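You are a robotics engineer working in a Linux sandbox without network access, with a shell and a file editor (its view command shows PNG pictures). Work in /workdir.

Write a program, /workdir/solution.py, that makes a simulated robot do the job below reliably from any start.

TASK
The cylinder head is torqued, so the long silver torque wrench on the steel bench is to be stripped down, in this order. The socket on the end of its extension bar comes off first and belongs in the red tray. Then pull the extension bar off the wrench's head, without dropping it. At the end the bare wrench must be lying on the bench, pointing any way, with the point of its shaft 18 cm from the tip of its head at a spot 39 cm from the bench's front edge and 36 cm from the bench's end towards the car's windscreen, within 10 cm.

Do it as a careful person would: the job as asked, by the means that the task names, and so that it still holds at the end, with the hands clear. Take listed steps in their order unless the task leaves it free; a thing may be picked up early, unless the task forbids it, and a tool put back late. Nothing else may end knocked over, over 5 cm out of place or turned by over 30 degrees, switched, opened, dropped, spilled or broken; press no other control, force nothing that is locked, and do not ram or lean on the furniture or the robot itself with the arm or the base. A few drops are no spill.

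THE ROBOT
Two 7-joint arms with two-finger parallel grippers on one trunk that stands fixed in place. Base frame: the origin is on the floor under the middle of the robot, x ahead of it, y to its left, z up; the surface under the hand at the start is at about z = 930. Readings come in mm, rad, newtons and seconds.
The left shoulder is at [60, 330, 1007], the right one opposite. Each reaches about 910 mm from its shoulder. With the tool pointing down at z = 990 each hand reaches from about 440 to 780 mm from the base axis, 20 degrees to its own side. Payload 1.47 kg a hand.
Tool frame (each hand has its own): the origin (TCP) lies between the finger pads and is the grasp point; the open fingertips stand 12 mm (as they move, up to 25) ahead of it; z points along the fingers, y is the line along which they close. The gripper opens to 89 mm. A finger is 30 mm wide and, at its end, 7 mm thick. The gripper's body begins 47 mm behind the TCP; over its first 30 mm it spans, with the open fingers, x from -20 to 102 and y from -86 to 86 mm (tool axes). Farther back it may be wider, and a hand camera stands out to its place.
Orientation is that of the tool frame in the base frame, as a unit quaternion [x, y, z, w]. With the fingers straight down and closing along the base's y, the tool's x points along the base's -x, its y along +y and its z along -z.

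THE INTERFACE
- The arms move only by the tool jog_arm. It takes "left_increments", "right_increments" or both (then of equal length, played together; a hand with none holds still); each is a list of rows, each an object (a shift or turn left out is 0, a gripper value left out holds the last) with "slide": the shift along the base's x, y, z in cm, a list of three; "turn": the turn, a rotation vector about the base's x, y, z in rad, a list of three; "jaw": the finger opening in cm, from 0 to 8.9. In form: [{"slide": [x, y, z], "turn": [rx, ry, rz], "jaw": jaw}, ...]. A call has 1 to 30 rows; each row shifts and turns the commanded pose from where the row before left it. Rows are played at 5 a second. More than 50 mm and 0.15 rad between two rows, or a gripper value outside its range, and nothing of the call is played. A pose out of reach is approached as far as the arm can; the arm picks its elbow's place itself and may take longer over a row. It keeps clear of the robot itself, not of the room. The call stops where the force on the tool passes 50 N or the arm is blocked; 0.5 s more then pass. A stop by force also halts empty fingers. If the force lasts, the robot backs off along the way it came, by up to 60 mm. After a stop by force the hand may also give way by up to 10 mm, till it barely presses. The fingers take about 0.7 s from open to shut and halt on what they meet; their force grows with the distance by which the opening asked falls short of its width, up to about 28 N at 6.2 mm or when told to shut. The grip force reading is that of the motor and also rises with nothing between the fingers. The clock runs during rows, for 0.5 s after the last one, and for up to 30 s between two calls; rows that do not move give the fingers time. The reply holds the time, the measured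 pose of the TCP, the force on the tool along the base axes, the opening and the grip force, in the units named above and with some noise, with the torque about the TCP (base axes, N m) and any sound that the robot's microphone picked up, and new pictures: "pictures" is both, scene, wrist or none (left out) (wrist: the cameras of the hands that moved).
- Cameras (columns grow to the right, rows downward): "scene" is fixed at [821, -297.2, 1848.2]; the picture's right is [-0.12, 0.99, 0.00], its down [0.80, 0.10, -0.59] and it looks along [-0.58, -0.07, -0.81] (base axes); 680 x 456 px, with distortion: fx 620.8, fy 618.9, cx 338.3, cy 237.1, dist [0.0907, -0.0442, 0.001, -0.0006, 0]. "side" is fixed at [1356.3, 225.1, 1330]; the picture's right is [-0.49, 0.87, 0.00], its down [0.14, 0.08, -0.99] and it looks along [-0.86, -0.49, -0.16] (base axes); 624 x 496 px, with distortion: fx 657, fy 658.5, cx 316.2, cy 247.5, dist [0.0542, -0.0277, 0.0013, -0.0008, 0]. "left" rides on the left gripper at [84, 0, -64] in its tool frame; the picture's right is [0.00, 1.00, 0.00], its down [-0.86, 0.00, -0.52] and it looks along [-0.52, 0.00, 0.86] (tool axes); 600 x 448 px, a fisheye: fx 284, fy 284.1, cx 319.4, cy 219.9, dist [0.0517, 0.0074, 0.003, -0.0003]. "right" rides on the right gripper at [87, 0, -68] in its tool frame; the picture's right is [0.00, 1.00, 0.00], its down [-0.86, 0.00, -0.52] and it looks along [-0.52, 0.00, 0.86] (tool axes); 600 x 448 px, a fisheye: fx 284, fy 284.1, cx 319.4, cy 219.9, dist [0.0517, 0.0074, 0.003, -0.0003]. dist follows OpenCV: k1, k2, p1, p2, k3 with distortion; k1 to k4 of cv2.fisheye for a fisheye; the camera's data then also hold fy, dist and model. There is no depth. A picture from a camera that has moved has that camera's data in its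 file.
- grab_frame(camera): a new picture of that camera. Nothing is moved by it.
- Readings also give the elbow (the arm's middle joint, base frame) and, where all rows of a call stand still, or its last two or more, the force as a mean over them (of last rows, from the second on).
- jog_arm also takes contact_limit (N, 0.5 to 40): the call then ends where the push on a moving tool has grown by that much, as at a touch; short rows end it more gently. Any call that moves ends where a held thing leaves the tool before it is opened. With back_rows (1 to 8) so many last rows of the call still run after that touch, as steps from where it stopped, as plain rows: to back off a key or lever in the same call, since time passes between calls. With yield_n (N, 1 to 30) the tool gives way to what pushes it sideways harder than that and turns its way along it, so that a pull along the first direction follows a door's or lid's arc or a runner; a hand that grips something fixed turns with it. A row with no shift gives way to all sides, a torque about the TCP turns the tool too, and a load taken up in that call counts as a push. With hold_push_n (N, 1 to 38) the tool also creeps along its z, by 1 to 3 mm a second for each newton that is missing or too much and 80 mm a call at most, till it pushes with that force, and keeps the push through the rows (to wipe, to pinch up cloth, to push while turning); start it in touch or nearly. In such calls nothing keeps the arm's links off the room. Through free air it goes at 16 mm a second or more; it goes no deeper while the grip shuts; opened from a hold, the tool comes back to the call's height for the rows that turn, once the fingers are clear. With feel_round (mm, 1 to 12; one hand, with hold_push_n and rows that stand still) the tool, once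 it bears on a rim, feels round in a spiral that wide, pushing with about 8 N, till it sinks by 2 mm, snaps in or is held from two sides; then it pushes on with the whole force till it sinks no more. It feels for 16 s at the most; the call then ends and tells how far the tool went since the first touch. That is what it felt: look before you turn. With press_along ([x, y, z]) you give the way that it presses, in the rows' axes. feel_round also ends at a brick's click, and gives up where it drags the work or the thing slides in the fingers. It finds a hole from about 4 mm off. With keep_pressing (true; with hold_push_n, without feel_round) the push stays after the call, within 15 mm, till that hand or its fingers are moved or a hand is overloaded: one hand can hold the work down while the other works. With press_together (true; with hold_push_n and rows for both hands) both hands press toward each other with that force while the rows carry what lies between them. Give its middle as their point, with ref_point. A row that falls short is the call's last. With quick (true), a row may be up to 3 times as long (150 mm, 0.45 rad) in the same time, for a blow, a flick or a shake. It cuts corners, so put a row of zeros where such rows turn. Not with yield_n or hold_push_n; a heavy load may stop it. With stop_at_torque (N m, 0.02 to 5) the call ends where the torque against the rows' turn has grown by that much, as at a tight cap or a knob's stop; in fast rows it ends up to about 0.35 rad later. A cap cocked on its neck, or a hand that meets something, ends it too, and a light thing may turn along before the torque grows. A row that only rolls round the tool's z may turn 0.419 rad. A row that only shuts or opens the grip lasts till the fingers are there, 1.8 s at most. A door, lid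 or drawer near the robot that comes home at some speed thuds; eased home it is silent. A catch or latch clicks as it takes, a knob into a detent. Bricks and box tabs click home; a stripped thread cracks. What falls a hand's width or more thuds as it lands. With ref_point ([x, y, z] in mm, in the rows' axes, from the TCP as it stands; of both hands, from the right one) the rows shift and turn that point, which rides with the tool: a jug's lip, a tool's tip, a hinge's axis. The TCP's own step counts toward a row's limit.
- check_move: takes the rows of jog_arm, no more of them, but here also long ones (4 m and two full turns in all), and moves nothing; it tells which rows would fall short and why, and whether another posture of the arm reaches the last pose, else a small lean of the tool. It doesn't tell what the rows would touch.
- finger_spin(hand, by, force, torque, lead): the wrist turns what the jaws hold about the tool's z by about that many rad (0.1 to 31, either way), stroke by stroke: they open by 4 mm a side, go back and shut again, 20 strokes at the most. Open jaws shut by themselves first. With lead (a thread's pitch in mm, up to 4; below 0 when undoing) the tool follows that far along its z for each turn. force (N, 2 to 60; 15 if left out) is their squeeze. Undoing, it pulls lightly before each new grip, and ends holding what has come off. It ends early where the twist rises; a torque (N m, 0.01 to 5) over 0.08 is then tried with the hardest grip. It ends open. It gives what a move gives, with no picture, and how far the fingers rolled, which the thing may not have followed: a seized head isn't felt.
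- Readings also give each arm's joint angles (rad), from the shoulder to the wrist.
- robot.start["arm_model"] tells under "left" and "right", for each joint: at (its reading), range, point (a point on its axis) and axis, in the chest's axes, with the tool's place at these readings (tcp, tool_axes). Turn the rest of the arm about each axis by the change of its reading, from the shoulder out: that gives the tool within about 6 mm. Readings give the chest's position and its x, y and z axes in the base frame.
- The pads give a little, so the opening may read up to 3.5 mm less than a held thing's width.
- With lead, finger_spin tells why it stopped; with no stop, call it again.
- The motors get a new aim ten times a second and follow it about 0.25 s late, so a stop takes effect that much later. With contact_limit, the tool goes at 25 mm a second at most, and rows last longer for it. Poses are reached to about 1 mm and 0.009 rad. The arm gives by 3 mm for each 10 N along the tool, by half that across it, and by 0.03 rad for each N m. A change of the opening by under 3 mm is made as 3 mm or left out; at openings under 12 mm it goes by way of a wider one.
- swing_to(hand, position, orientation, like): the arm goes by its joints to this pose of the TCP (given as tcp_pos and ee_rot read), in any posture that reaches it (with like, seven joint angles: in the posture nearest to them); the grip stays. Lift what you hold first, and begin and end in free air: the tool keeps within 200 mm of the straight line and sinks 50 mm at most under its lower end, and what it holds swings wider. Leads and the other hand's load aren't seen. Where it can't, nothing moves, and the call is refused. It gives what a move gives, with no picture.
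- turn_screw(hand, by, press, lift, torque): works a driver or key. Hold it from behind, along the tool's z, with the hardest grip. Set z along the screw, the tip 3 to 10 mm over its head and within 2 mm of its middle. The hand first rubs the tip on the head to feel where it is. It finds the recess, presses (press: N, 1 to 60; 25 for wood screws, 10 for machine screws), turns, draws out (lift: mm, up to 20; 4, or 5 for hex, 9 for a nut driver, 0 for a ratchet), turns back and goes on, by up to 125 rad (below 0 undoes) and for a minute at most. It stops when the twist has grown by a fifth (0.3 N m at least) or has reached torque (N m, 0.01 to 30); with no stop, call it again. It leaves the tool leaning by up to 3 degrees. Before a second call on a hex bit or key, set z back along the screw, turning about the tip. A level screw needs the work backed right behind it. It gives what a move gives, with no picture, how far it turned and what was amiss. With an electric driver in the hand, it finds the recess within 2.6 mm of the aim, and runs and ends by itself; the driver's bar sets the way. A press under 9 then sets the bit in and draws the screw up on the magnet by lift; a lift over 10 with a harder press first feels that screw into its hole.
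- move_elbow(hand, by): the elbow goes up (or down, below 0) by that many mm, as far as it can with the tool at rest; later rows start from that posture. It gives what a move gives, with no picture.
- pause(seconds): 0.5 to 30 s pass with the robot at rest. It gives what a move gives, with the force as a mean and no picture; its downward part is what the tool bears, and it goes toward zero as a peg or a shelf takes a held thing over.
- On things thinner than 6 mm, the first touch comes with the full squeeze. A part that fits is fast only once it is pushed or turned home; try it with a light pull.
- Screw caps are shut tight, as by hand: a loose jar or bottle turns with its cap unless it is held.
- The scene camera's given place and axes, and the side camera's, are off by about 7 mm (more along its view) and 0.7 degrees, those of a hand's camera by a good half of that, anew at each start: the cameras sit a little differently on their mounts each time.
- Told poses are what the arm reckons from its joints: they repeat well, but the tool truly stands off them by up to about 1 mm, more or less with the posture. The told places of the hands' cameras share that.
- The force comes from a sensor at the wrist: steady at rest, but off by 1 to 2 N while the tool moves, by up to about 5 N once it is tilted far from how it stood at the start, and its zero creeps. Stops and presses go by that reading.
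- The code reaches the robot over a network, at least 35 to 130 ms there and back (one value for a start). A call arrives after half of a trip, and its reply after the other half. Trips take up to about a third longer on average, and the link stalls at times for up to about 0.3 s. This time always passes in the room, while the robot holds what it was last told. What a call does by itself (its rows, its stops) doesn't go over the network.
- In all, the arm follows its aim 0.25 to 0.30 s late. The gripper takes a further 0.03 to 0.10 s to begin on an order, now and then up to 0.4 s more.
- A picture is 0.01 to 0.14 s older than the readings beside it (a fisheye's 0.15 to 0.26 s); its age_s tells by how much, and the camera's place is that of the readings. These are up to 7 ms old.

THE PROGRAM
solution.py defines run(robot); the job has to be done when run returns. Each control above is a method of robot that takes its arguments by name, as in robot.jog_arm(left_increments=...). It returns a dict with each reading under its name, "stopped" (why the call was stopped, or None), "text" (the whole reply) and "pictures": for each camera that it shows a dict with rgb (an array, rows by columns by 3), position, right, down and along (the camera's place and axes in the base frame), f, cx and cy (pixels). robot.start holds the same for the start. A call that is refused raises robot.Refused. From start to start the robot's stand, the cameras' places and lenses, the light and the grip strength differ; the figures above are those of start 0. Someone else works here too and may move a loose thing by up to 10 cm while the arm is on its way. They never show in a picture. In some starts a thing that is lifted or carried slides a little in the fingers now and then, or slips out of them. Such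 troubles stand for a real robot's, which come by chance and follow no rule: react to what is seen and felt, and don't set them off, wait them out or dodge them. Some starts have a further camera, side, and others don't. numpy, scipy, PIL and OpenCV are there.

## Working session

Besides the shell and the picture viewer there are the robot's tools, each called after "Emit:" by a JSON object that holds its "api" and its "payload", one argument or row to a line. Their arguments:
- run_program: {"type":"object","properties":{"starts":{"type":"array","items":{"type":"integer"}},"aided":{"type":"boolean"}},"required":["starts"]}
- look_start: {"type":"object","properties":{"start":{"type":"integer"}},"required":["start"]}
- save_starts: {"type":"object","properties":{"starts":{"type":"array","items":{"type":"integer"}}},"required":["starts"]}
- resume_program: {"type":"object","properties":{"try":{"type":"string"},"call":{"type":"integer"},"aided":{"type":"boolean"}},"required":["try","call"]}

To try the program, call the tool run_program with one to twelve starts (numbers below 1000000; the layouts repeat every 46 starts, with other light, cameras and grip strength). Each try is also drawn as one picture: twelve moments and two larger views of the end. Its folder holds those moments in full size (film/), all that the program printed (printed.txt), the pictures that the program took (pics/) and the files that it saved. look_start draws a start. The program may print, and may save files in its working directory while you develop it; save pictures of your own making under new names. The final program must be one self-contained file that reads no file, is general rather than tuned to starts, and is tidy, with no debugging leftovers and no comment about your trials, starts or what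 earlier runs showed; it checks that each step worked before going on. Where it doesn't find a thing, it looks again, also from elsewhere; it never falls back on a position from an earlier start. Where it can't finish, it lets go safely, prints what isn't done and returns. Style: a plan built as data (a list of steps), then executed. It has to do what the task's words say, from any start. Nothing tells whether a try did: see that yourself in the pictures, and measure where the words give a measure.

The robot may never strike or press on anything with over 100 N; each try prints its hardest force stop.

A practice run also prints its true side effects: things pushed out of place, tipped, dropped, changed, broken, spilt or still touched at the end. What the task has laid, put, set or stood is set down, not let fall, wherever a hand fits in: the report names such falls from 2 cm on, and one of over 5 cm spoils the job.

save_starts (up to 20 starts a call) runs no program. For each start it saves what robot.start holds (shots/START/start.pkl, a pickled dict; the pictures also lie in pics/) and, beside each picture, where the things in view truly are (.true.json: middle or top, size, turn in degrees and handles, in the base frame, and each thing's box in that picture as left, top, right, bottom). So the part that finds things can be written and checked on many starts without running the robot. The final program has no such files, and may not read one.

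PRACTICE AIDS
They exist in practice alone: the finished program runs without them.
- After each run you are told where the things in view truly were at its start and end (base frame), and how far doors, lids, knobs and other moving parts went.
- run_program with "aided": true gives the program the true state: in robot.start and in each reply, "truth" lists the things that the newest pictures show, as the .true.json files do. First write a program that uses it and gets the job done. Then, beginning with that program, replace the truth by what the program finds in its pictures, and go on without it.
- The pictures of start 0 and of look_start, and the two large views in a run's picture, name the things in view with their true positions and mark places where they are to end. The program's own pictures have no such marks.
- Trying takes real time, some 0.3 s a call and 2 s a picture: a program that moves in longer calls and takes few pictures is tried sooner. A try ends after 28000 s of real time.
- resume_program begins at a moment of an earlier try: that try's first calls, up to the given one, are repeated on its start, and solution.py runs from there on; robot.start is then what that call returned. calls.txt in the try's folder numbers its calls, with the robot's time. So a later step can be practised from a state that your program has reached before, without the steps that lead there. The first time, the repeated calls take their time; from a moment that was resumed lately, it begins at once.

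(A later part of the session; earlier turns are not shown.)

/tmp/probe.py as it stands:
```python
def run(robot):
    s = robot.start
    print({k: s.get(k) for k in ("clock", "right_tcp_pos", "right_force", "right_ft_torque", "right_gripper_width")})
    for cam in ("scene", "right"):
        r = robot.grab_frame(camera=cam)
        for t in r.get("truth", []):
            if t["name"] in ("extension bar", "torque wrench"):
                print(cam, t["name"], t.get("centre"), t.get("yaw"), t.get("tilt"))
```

Emit:
{"api": "run_program", "payload": {
  "starts": [0,1,2,3,4,5,6,7,8,9,10,11],
  "aided": true
}}

```text
start 0: the program ran to its end; ended at 264 s after 175 calls; force stops 0; side effects: none; picture: runs/022_start0/film.png
truly, at the start (base frame, mm): extension bar middle [425.0, -426.0, 1024.0], turned -135.0 degrees; socket middle [425.0, -427.0, 1091.0], turned -135.0 degrees; red tray middle [230.0, -428.0, 941.0], turned -135.0 degrees; torque wrench middle [315.0, -534.0, 956.0], turned -135.0 degrees; steel bench middle top [389.0, -672.0, 930.0], turned -135.0 degrees; cam bearing cap middle [551.0, -629.0, 941.0], turned -126.0 degrees; cam bearing cap middle [499.0, -696.0, 941.0], turned -139.0 degrees; cam bearing cap middle [617.0, -575.0, 941.0], turned -149.0 degrees; cam bearing cap middle [436.0, -754.0, 941.0], turned -118.0 degrees; torque wrench grip middle [145.0, -704.0, 947.0], turned to 360.0 degrees (shut 0.0, open 2448.0)
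truly, at the end (base frame, mm): extension bar middle [425.0, -426.0, 1024.0], turned -135.0 degrees; socket middle [286.0, -476.0, 941.0], turned -178.0 degrees; red tray middle [230.0, -428.0, 941.0], turned -135.0 degrees; torque wrench middle [315.0, -534.0, 956.0], turned -135.0 degrees; steel bench middle top [389.0, -672.0, 930.0], turned -135.0 degrees
truly, parts that move: torque wrench grip turns from 0 (shut) to 2448 (open) degrees: 360 at the start, 360 to 360 on the way, 360 at the end
put_socket: the held thing left the tool
The socket has slipped out of the fingers.
regain_socket: the fingers cannot get at the socket
regain_socket: the fingers cannot get at the socket
regain_socket: the fingers cannot get at the socket
regain_socket: the fingers cannot get at the socket
Not done: put the socket in the red tray; pull the extension bar off the wrench; lay the wrench at its spot; look the work over and take the hands clear

start 1: the program ran to its end; ended at 317 s after 178 calls; force stops 0; side effects: none; picture: runs/022_start1/film.png
truly, at the start (base frame, mm): extension bar middle [355.0, 495.0, 1024.0], turned -45.0 degrees; socket middle [356.0, 496.0, 1091.0], turned -45.0 degrees; red tray middle [357.0, 302.0, 941.0], turned -46.0 degrees; torque wrench middle [463.0, 386.0, 956.0], turned -45.0 degrees; steel bench middle top [601.0, 460.0, 930.0], turned -45.0 degrees
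truly, at the end (base frame, mm): extension bar middle [233.0, 436.0, 992.0], turned -43.0 degrees; socket middle [358.0, 303.0, 946.0], turned 4.0 degrees; red tray middle [357.0, 302.0, 941.0], turned -46.0 degrees; torque wrench middle [596.0, 476.0, 956.0], turned -45.0 degrees; steel bench middle top [601.0, 460.0, 930.0], turned -45.0 degrees
truly, parts that move: torque wrench grip turns from 0 (shut) to 2448 (open) degrees: 360 at the start, 360 to 360 on the way, 360 at the end
put_socket: the held thing left the tool
The socket has slipped out of the fingers.
Done.

start 2: the program ran to its end; ended at 319 s after 172 calls; force stops 0; side effects: none; picture: runs/022_start2/film.png
truly, at the start (base frame, mm): extension bar middle [601.0, 49.0, 1024.0], turned -90.0 degrees; socket middle [602.0, 49.0, 1091.0], turned -90.0 degrees; red tray middle [465.0, -90.0, 941.0], turned -90.0 degrees; torque wrench middle [600.0, -105.0, 956.0], turned -90.0 degrees; steel bench middle top [750.0, -150.0, 930.0], turned -90.0 degrees; torque wrench grip middle [600.0, -346.0, 947.0], turned to 360.0 degrees (shut 0.0, open 2448.0)
truly, at the end (base frame, mm): extension bar middle [503.0, 113.0, 992.0], turned -92.0 degrees; socket middle [466.0, -91.0, 953.0], turned -91.0 degrees; red tray middle [465.0, -90.0, 941.0], turned -90.0 degrees; torque wrench middle [718.0, -150.0, 956.0], turned -93.0 degrees; steel bench middle top [750.0, -150.0, 930.0], turned -90.0 degrees
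truly, parts that move: torque wrench grip turns from 0 (shut) to 2448 (open) degrees: 360 at the start, 360 to 360.1 on the way, 360.1 at the end
Done.

start 3: the program ran to its end; ended at 333 s after 171 calls; force stops 0; side effects: none; picture: runs/022_start3/film.png
truly, at the start (base frame, mm): extension bar middle [425.0, -426.0, 1024.0], turned -135.0 degrees; socket middle [425.0, -427.0, 1091.0], turned -135.0 degrees; red tray middle [230.0, -428.0, 941.0], turned -135.0 degrees; torque wrench middle [315.0, -534.0, 956.0], turned -135.0 degrees; steel bench middle top [389.0, -672.0, 930.0], turned -135.0 degrees
truly, at the end (base frame, mm): extension bar middle [485.0, -306.0, 992.0], turned -117.0 degrees; socket middle [233.0, -430.0, 953.0], turned -135.0 degrees; red tray middle [230.0, -428.0, 941.0], turned -135.0 degrees; torque wrench middle [404.0, -685.0, 956.0], turned -135.0 degrees; steel bench middle top [389.0, -672.0, 930.0], turned -135.0 degrees
truly, parts that move: torque wrench grip turns from 0 (shut) to 2448 (open) degrees: 360 at the start, 360 to 360 on the way, 360 at the end
pull_apart: the fingers slipped off the extension bar
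Done.

start 4: the program ran to its end; ended at 314 s after 172 calls; force stops 0; side effects: none; picture: runs/022_start4/film.png
truly, at the start (base frame, mm): extension bar middle [355.0, 495.0, 1024.0], turned -45.0 degrees; socket middle [356.0, 496.0, 1091.0], turned -45.0 degrees; red tray middle [358.0, 302.0, 941.0], turned -46.0 degrees; torque wrench middle [463.0, 386.0, 956.0], turned -45.0 degrees; steel bench middle top [601.0, 460.0, 930.0], turned -45.0 degrees
truly, at the end (base frame, mm): extension bar middle [233.0, 435.0, 992.0], turned -43.0 degrees; socket middle [359.0, 301.0, 953.0], turned -46.0 degrees; red tray middle [358.0, 302.0, 941.0], turned -46.0 degrees; torque wrench middle [600.0, 472.0, 956.0], turned -45.0 degrees; steel bench middle top [601.0, 460.0, 930.0], turned -45.0 degrees
truly, parts that move: torque wrench grip turns from 0 (shut) to 2448 (open) degrees: 360 at the start, 360 to 360 on the way, 360 at the end
pull_apart: the fingers slipped off the socket
Done.

start 5: the program ran to its end; ended at 319 s after 167 calls; force stops 0; side effects: none; picture: runs/022_start5/film.png
truly, at the start (base frame, mm): extension bar middle [601.0, 49.0, 1024.0], turned -90.0 degrees; socket middle [602.0, 49.0, 1091.0], turned -90.0 degrees; red tray middle [465.0, -90.0, 941.0], turned -90.0 degrees; torque wrench middle [600.0, -105.0, 956.0], turned -90.0 degrees; steel bench middle top [750.0, -150.0, 930.0], turned -90.0 degrees; torque wrench grip middle [600.0, -346.0, 947.0], turned to 360.0 degrees (shut 0.0, open 2448.0)
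truly, at the end (base frame, mm): extension bar middle [467.0, 45.0, 944.0], turned -88.0 degrees; socket middle [466.0, -89.0, 953.0], turned -92.0 degrees; red tray middle [465.0, -90.0, 941.0], turned -90.0 degrees; torque wrench middle [539.0, -107.0, 949.0], turned -88.0 degrees; steel bench middle top [750.0, -150.0, 930.0], turned -90.0 degrees; torque wrench grip middle [553.0, -348.0, 947.0], turned to 359.1 degrees (shut 0.0, open 2448.0)
truly, parts that move: torque wrench grip turns from 0 (shut) to 2448 (open) degrees: 360 at the start, 359.1 to 360 on the way, 359.1 at the end; torque wrench reverse lever turns from -28 (shut) to 28 (open) degrees: -11.9 at the start, -11.9 to -11.9 on the way, -11.9 at the end
line_up: the left hand did not get where it was sent
grip_top_part: the fingers did not close on it
grip_top_part: the fingers did not close on it
line_up: the left hand did not get where it was sent
study_wrench: the left hand has no clear way there
Not done: pull the extension bar off the wrench; lay the wrench at its spot; look the work over and take the hands clear

start 6: the program ran to its end; ended at 250 s after 138 calls; force stops 0; side effects: none; picture: runs/022_start6/film.png
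truly, at the start (base frame, mm): extension bar middle [425.0, -426.0, 1024.0], turned -135.0 degrees; socket middle [425.0, -427.0, 1091.0], turned -135.0 degrees; red tray middle [230.0, -428.0, 941.0], turned -135.0 degrees; torque wrench middle [315.0, -534.0, 956.0], turned -135.0 degrees; steel bench middle top [389.0, -672.0, 930.0], turned -135.0 degrees
truly, at the end (base frame, mm): extension bar middle [389.0, -365.0, 992.0], turned -130.0 degrees; socket middle [230.0, -429.0, 953.0], turned -135.0 degrees; red tray middle [230.0, -428.0, 941.0], turned -135.0 degrees; torque wrench middle [420.0, -660.0, 956.0], turned -135.0 degrees; steel bench middle top [389.0, -672.0, 930.0], turned -135.0 degrees
truly, parts that move: torque wrench grip turns from 0 (shut) to 2448 (open) degrees: 360 at the start, 360 to 360 on the way, 360 at the end
stand_part: the held thing left the tool
The extension bar has slipped out of the fingers.
Not done: keep the extension bar from falling

start 7: the program ran to its end; ended at 252 s after 139 calls; force stops 0; side effects: none; picture: runs/022_start7/film.png
truly, at the start (base frame, mm): extension bar middle [355.0, 495.0, 1024.0], turned -45.0 degrees; socket middle [356.0, 496.0, 1091.0], turned -45.0 degrees; red tray middle [355.0, 306.0, 941.0], turned -47.0 degrees; torque wrench middle [463.0, 386.0, 956.0], turned -45.0 degrees; steel bench middle top [601.0, 460.0, 930.0], turned -45.0 degrees
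truly, at the end (base frame, mm): extension bar middle [234.0, 436.0, 992.0], turned -43.0 degrees; socket middle [354.0, 303.0, 953.0], turned -45.0 degrees; red tray middle [355.0, 306.0, 941.0], turned -47.0 degrees; torque wrench middle [541.0, 441.0, 955.0], turned -44.0 degrees; steel bench middle top [601.0, 460.0, 930.0], turned -45.0 degrees; torque wrench reverse lever middle [440.0, 523.0, 936.0], turned to 27.9 degrees (shut -28.0, open 28.0)
truly, parts that move: torque wrench grip turns from 0 (shut) to 2448 (open) degrees: 360 at the start, 359.6 to 360 on the way, 359.6 at the end; torque wrench reverse lever turns from -28 (shut) to 28 (open) degrees: 27.9 at the start, 27.9 to 27.9 on the way, 27.9 at the end
lay_wrench_at_spot: the held thing left the tool
Done.

start 8: the program ran to its end; ended at 315 s after 175 calls; force stops 1, the hardest at 50 N; side effects: none; picture: runs/022_start8/film.png
truly, at the start (base frame, mm): extension bar middle [601.0, 49.0, 1024.0], turned -90.0 degrees; socket middle [602.0, 49.0, 1091.0], turned -90.0 degrees; red tray middle [465.0, -90.0, 941.0], turned -90.0 degrees; torque wrench middle [600.0, -105.0, 956.0], turned -90.0 degrees; steel bench middle top [750.0, -150.0, 930.0], turned -90.0 degrees
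truly, at the end (base frame, mm): extension bar middle [545.0, 170.0, 992.0], turned -82.0 degrees; socket middle [462.0, -90.0, 953.0], turned -91.0 degrees; red tray middle [465.0, -90.0, 941.0], turned -90.0 degrees; torque wrench middle [723.0, -142.0, 956.0], turned -92.0 degrees; steel bench middle top [750.0, -150.0, 930.0], turned -90.0 degrees
truly, parts that move: torque wrench grip turns from 0 (shut) to 2448 (open) degrees: 360 at the start, 359.5 to 360 on the way, 359.5 at the end
lay_wrench_at_spot: the held thing left the tool
Done.

start 9: the program ran to its end; ended at 260 s after 142 calls; force stops 0; side effects: none; picture: runs/022_start9/film.png
truly, at the start (base frame, mm): extension bar middle [425.0, -426.0, 1024.0], turned -135.0 degrees; socket middle [425.0, -427.0, 1091.0], turned -135.0 degrees; red tray middle [230.0, -428.0, 941.0], turned -135.0 degrees; torque wrench middle [315.0, -534.0, 956.0], turned -135.0 degrees; steel bench middle top [389.0, -672.0, 930.0], turned -135.0 degrees
truly, at the end (base frame, mm): extension bar middle [367.0, -309.0, 992.0], turned -117.0 degrees; socket middle [230.0, -429.0, 953.0], turned -135.0 degrees; red tray middle [230.0, -428.0, 941.0], turned -135.0 degrees; torque wrench middle [407.0, -672.0, 956.0], turned -135.0 degrees; steel bench middle top [389.0, -672.0, 930.0], turned -135.0 degrees
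truly, parts that move: torque wrench grip turns from 0 (shut) to 2448 (open) degrees: 360 at the start, 360 to 360 on the way, 360 at the end
put_socket: the tray is not where it was
Done.

start 10: the program ran to its end; ended at 377 s after 192 calls; force stops 0; side effects: none; picture: runs/022_start10/film.png
truly, at the start (base frame, mm): extension bar middle [355.0, 495.0, 1024.0], turned -45.0 degrees; socket middle [356.0, 496.0, 1091.0], turned -45.0 degrees; red tray middle [356.0, 305.0, 941.0], turned -47.0 degrees; torque wrench middle [463.0, 386.0, 956.0], turned -45.0 degrees; steel bench middle top [601.0, 460.0, 930.0], turned -45.0 degrees; cam bearing cap middle [558.0, 622.0, 941.0], turned -36.0 degrees; cam bearing cap middle [504.0, 688.0, 941.0], turned -59.0 degrees; cam bearing cap middle [626.0, 569.0, 941.0], turned -49.0 degrees; cam bearing cap middle [684.0, 507.0, 941.0], turned -28.0 degrees; torque wrench grip middle [633.0, 215.0, 947.0], turned to 360.0 degrees (shut 0.0, open 2448.0)
truly, at the end (base frame, mm): extension bar middle [220.0, 517.0, 992.0], turned -23.0 degrees; socket middle [355.0, 303.0, 953.0], turned -45.0 degrees; red tray middle [356.0, 305.0, 941.0], turned -47.0 degrees; torque wrench middle [581.0, 460.0, 956.0], turned -45.0 degrees; steel bench middle top [601.0, 460.0, 930.0], turned -45.0 degrees
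truly, parts that move: torque wrench grip turns from 0 (shut) to 2448 (open) degrees: 360 at the start, 360 to 360 on the way, 360 at the end
line_up: the wrench is not where it was
Done.

start 11: the program ran to its end; ended at 415 s after 225 calls; force stops 0; side effects: none; picture: runs/022_start11/film.png
truly, at the start (base frame, mm): extension bar middle [601.0, 49.0, 1024.0], turned -90.0 degrees; socket middle [602.0, 49.0, 1091.0], turned -90.0 degrees; red tray middle [465.0, -90.0, 941.0], turned -90.0 degrees; torque wrench middle [600.0, -105.0, 956.0], turned -90.0 degrees; steel bench middle top [750.0, -150.0, 930.0], turned -90.0 degrees
truly, at the end (base frame, mm): extension bar middle [532.0, 140.0, 992.0], turned -83.0 degrees; socket middle [464.0, -89.0, 953.0], turned -91.0 degrees; red tray middle [465.0, -90.0, 941.0], turned -90.0 degrees; torque wrench middle [724.0, -143.0, 956.0], turned -104.0 degrees; steel bench middle top [750.0, -150.0, 930.0], turned -90.0 degrees
truly, parts that move: torque wrench grip turns from 0 (shut) to 2448 (open) degrees: 360 at the start, 360 to 360.1 on the way, 360.1 at the end
line_up: the wrench is not where it was
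Done.
```

```bash
cd /workdir && for s in 5; do echo == $s; grep -v "pic \|   pull \|leans" runs/022_start$s/dev.txt | cut -c1-260 | sed -n '/TIPPED/,$p' | head -70; done; echo == 8; grep -v "pic \|   pull " runs/022_start8/dev.txt | cut -c1-300 | sed -n '/lay_wrench/,$p' | head -30; echo == 0;  grep -v "pic \|   pull " runs/022_start0/dev.txt | cut -c1-200 | sed -n '/SLIPPED/,$p' | head -14
```

```text
== 5
TIPPED BY DEV
   MOVED 136.2 extension bar [606.0, 49.0, 1024.0] -> [554.0, 49.0, 1018.0] -89.0 23
   MOVED 136.2 torque wrench [603.0, -105.0, 956.0] -> [583.0, -105.0, 955.0] -89.0 23
shaft 1.06
wrench 0.4 [580.68  52.46] -88.52
-- 144 bring_within_reach
-- 144 set_upright
upright 16.4 [0.  1.8 0. ]
upright 16.4 [-0.2 -0.9 -9.4]
upright 16.4 [-0.8  1.4 -2.4]
   MOVED 169.7 extension bar [554.0, 49.0, 1018.0] -> [467.0, 45.0, 944.0] -88.0 97
   MOVED 169.7 torque wrench [583.0, -105.0, 955.0] -> [539.0, -107.0, 949.0] -88.0 97
shaft 1.3
wrench 0.35 [541.15  49.02] -88.57
-- 178 choose_grips
grips right [57. 31.] 0.7 left [120. 114.] 0.09
-- 178 line_up
   REPLY 182 ['left hand out of reach, approached as far as the arm can: row 5 (row 5: the arm is stretched; short by 3.0 mm and 0.105 rad)'] {'left': (array([ 513.9,   42.6, 1229.9]), 88.8)}
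-- 182 back_off
-- 182 study_wrench
shaft 1.24
wrench 0.34 [541.91  48.57] -88.62
-- 198 bring_within_reach
-- 198 set_upright
-- 198 choose_grips
grips right [17. 26.] 0.96 left [-60.  66.] 0.09
-- 198 line_up
unmoved 2.55
-- 215 press_head
   REPLY 222 ["stopped in row 5 (right hand): the force on the tool changed by as much as was asked; the commanded pose now lies on the row's line, as far along as the tool got"] {'right': (array([534.3,  -0.9, 991.7]), 0.0)}
pressed at [ 0.56 -0.4   6.26]
-- 222 grip_top_part
took 0.0 [-0.2  0.  -0.3]
-- 228 back_off
-- 235 study_wrench
shaft 1.26
wrench 0.33 [541.91  49.6 ] -88.62
-- 253 bring_within_reach
-- 253 set_upright
-- 253 choose_grips
grips right [-13.  31.] 0.28 left [-75.  50.] 0.24
-- 253 line_up
unmoved 0.5
-- 270 press_head
   REPLY 278 ["stopped in row 5 (right hand): the force on the tool changed by as much as was asked; the commanded pose now lies on the row's line, as far along as the tool got"] {'right': (array([528.8,   7.6, 993.4]), 0.0)}
pressed at [-1.6  -0.13  6.67]
-- 278 grip_top_part
took 0.0 [-0.2 -0.2 -0.2]
-- 284 back_off
-- 292 study_wrench
shaft 1.25
wrench 0.33 [541.93  48.65] -88.57
-- 308 bring_within_reach
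-- 308 set_upright
-- 308 choose_grips
grips right [57. 31.] 1.69 left [135. 114.] 0.09
-- 308 line_up
   REPLY 315 ['left hand out of reach, approached as far as the arm can: row 8 (row 8: the arm is stretched; short by 3.0 mm and 0.052 rad)'] {'left': (array([ 500.4,   40.9, 1228.9]), 88.8)}
-- 315 back_off
-- 315 study_wrench
-- 315 back_off
-- 315 back_off
-- 315 rest
== 8
-- 201 lay_wrench_at_spot
carry right [ 606.27 -140.08  959.  ] [ 730.46 -176.25  999.  ] [448.97 436.97  75.  ]
unmoved 0.5
took 21.3 [0.1 0.1 1.4]
   REPLY 226 ['stopped in row 5 (right hand): the force on the tool passed its limit at 50 N (the readings are from after the stop); the commanded pose is now the measured one'] {'right': (array([ 634.2, -147.4,  985. ]), 28.9)}
SLIPPED
lowered [ 633.9 -147.8 1019.1] [ 0.  -0.2  0.3]
-- 229 back_off
-- 232 study_wrench
   MOVED 240.8 torque wrench [605.0, -105.0, 956.0] -> [626.0, -113.0, 956.0] -92.0 1
shaft 1.03
wrench 0.45 [632.61  39.88] -92.29
-- 250 check_spot
off spot 129.04
-- 250 lay_wrench_at_spot
carry right [ 625.11 -147.97  959.  ] [ 720.84 -176.98  999.  ] [447.71 447.71  75.  ]
unmoved 0.71
took 21.3 [-0.9 -0.5 -0.1]
lowered [ 721.2 -177.9  959.7] [-3.9 -1.6  1.3]
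-- 286 study_wrench
   MOVED 294.8 torque wrench [626.0, -113.0, 956.0] -> [723.0, -142.0, 956.0] -92.0 1
shaft 1.1
wrench 0.48 [731.05  10.37] -92.52
-- 304 check_spot
off spot 27.93
-- 304 back_off
-- 304 look_in_tray
tray 1.68
standing 0.69
-- 312 finish
== 0
SLIPPED
-- 96 back_off
-- 96 regain_socket
   MOVED 106.2 socket [425.0, -427.0, 1091.0] -> [286.0, -476.0, 941.0] -178.0 90
change 0.49 [ 294.17 -492.45  945.  ]
change 0.36 [ -56.83 -717.45  945.  ]
standing 0.19
lying 0.77 [ 289.31 -476.83  947.  ] 1.66
tray 1.71
-- 141 back_off
-- 141 regain_socket
change 0.49 [ 294.17 -492.45  945.  ]
change 0.37 [ -56.83 -717.45  945.  ]
standing 0.18
```

View /workdir/runs/022_start5/film.png

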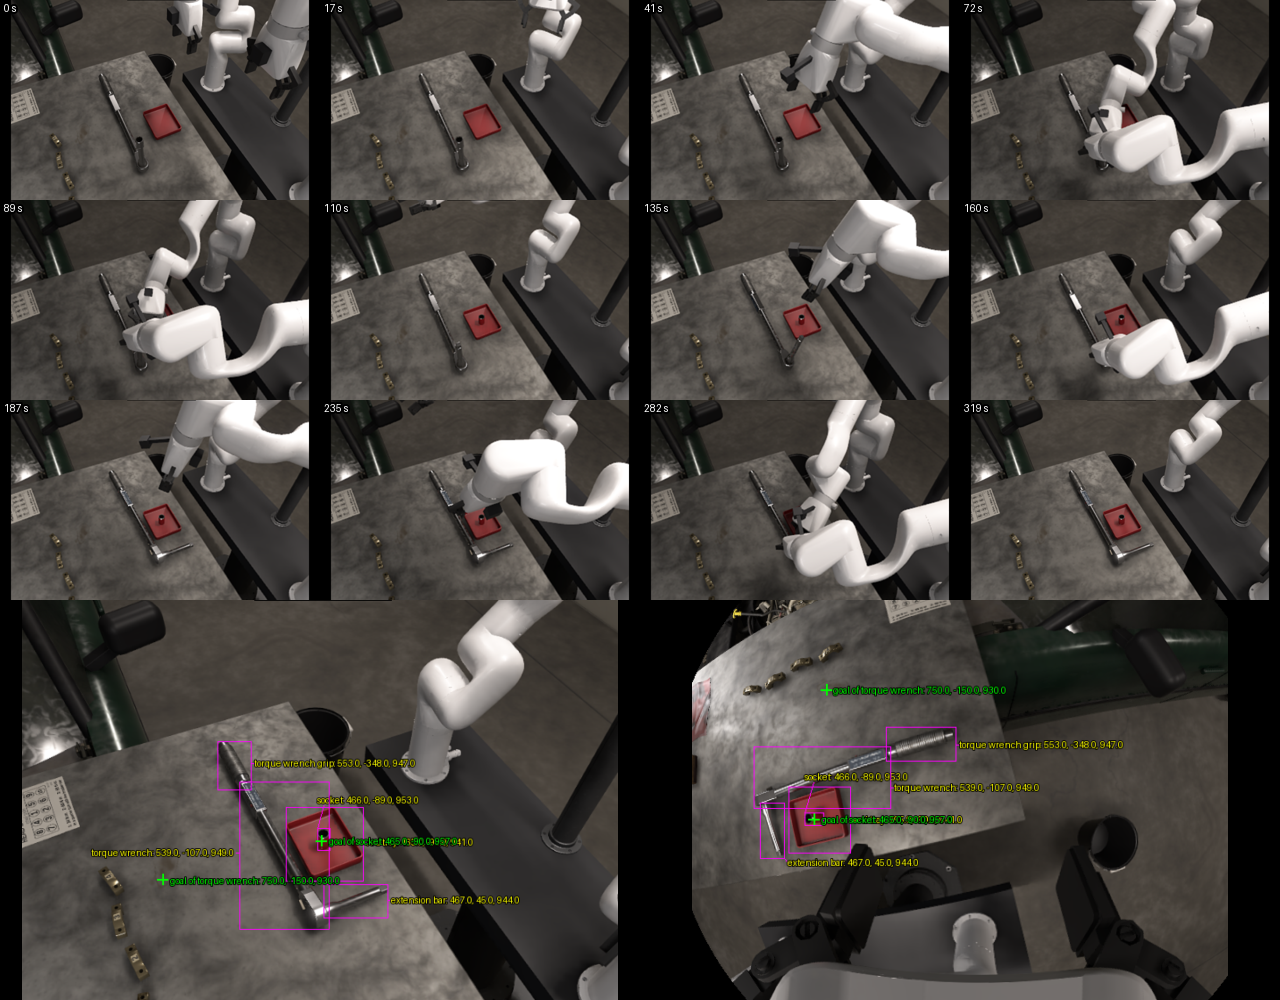

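```bash
cd /workdir && awk '$2>148 && $2<171' runs/022_start5/calls.txt; sed 's/right_/left_/g; s/"scene", "right"/"scene",/' /tmp/probe.py | sed 's/"left_gripper_width")/"left_gripper_width", "left_ee_rot")/' > solution.py; cat solution.py
```

```text
81 150.9 s jog_arm
82 153.8 s jog_arm
83 156.8 s jog_arm
84 158.2 s jog_arm
85 160.0 s jog_arm
86 161.8 s jog_arm
87 163.1 s jog_arm
88 164.5 s jog_arm
89 165.6 s jog_arm
90 168.7 s jog_arm
91 169.7 s pause
92 169.8 s grab_frame
def run(robot):
    s = robot.start
    print({k: s.get(k) for k in ("clock", "left_tcp_pos", "left_force", "left_ft_torque", "left_gripper_width", "left_ee_rot")})
    for cam in ("scene",):
        r = robot.grab_frame(camera=cam)
        for t in r.get("truth", []):
            if t["name"] in ("extension bar", "torque wrench"):
                print(cam, t["name"], t.get("centre"), t.get("yaw"), t.get("tilt"))
```

```bash
cd /workdir && ls && cat final.sh && wc -l src/* && wc -l solution.py
```

```text
build.sh
ds.py
ds2.py
exp1.py
faults.txt
final.sh
kin.py
lib_arm.py
lib_geo.py
lib_move.py
m.png
m2.png
m_right.png
m_scene.png
m_w.png
m_z.png
mont.py
pics
runs
shots
solution.py
src
src_ctx5
start0
summ.py
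summ2.py
t_cal.py
t_coarse.py
t_fit.py
t_gap.py
t_lean.py
t_lib.py
t_parts.py
t_plan.py
t_plan2.py
t_sock.py
t_tray.py
t_tune.py
t_up.py
#!/bin/sh
cd /workdir
cat src/a_head.py src/b_arm.py src/c_grips.py src/d_eyes.py src/e_job.py | grep -vE '^\s*(note|dev_hook|debug_grips)\(' > ${1:-solution.py}
   93 src/a_head.py
  369 src/b_arm.py
  124 src/c_grips.py
  381 src/d_eyes.py
  515 src/e_job.py
  356 src/old_job.txt
   43 src/x_dev.py
   64 src/x_drop.py
  103 src/x_fault.py
 2048 total
8 solution.py
```

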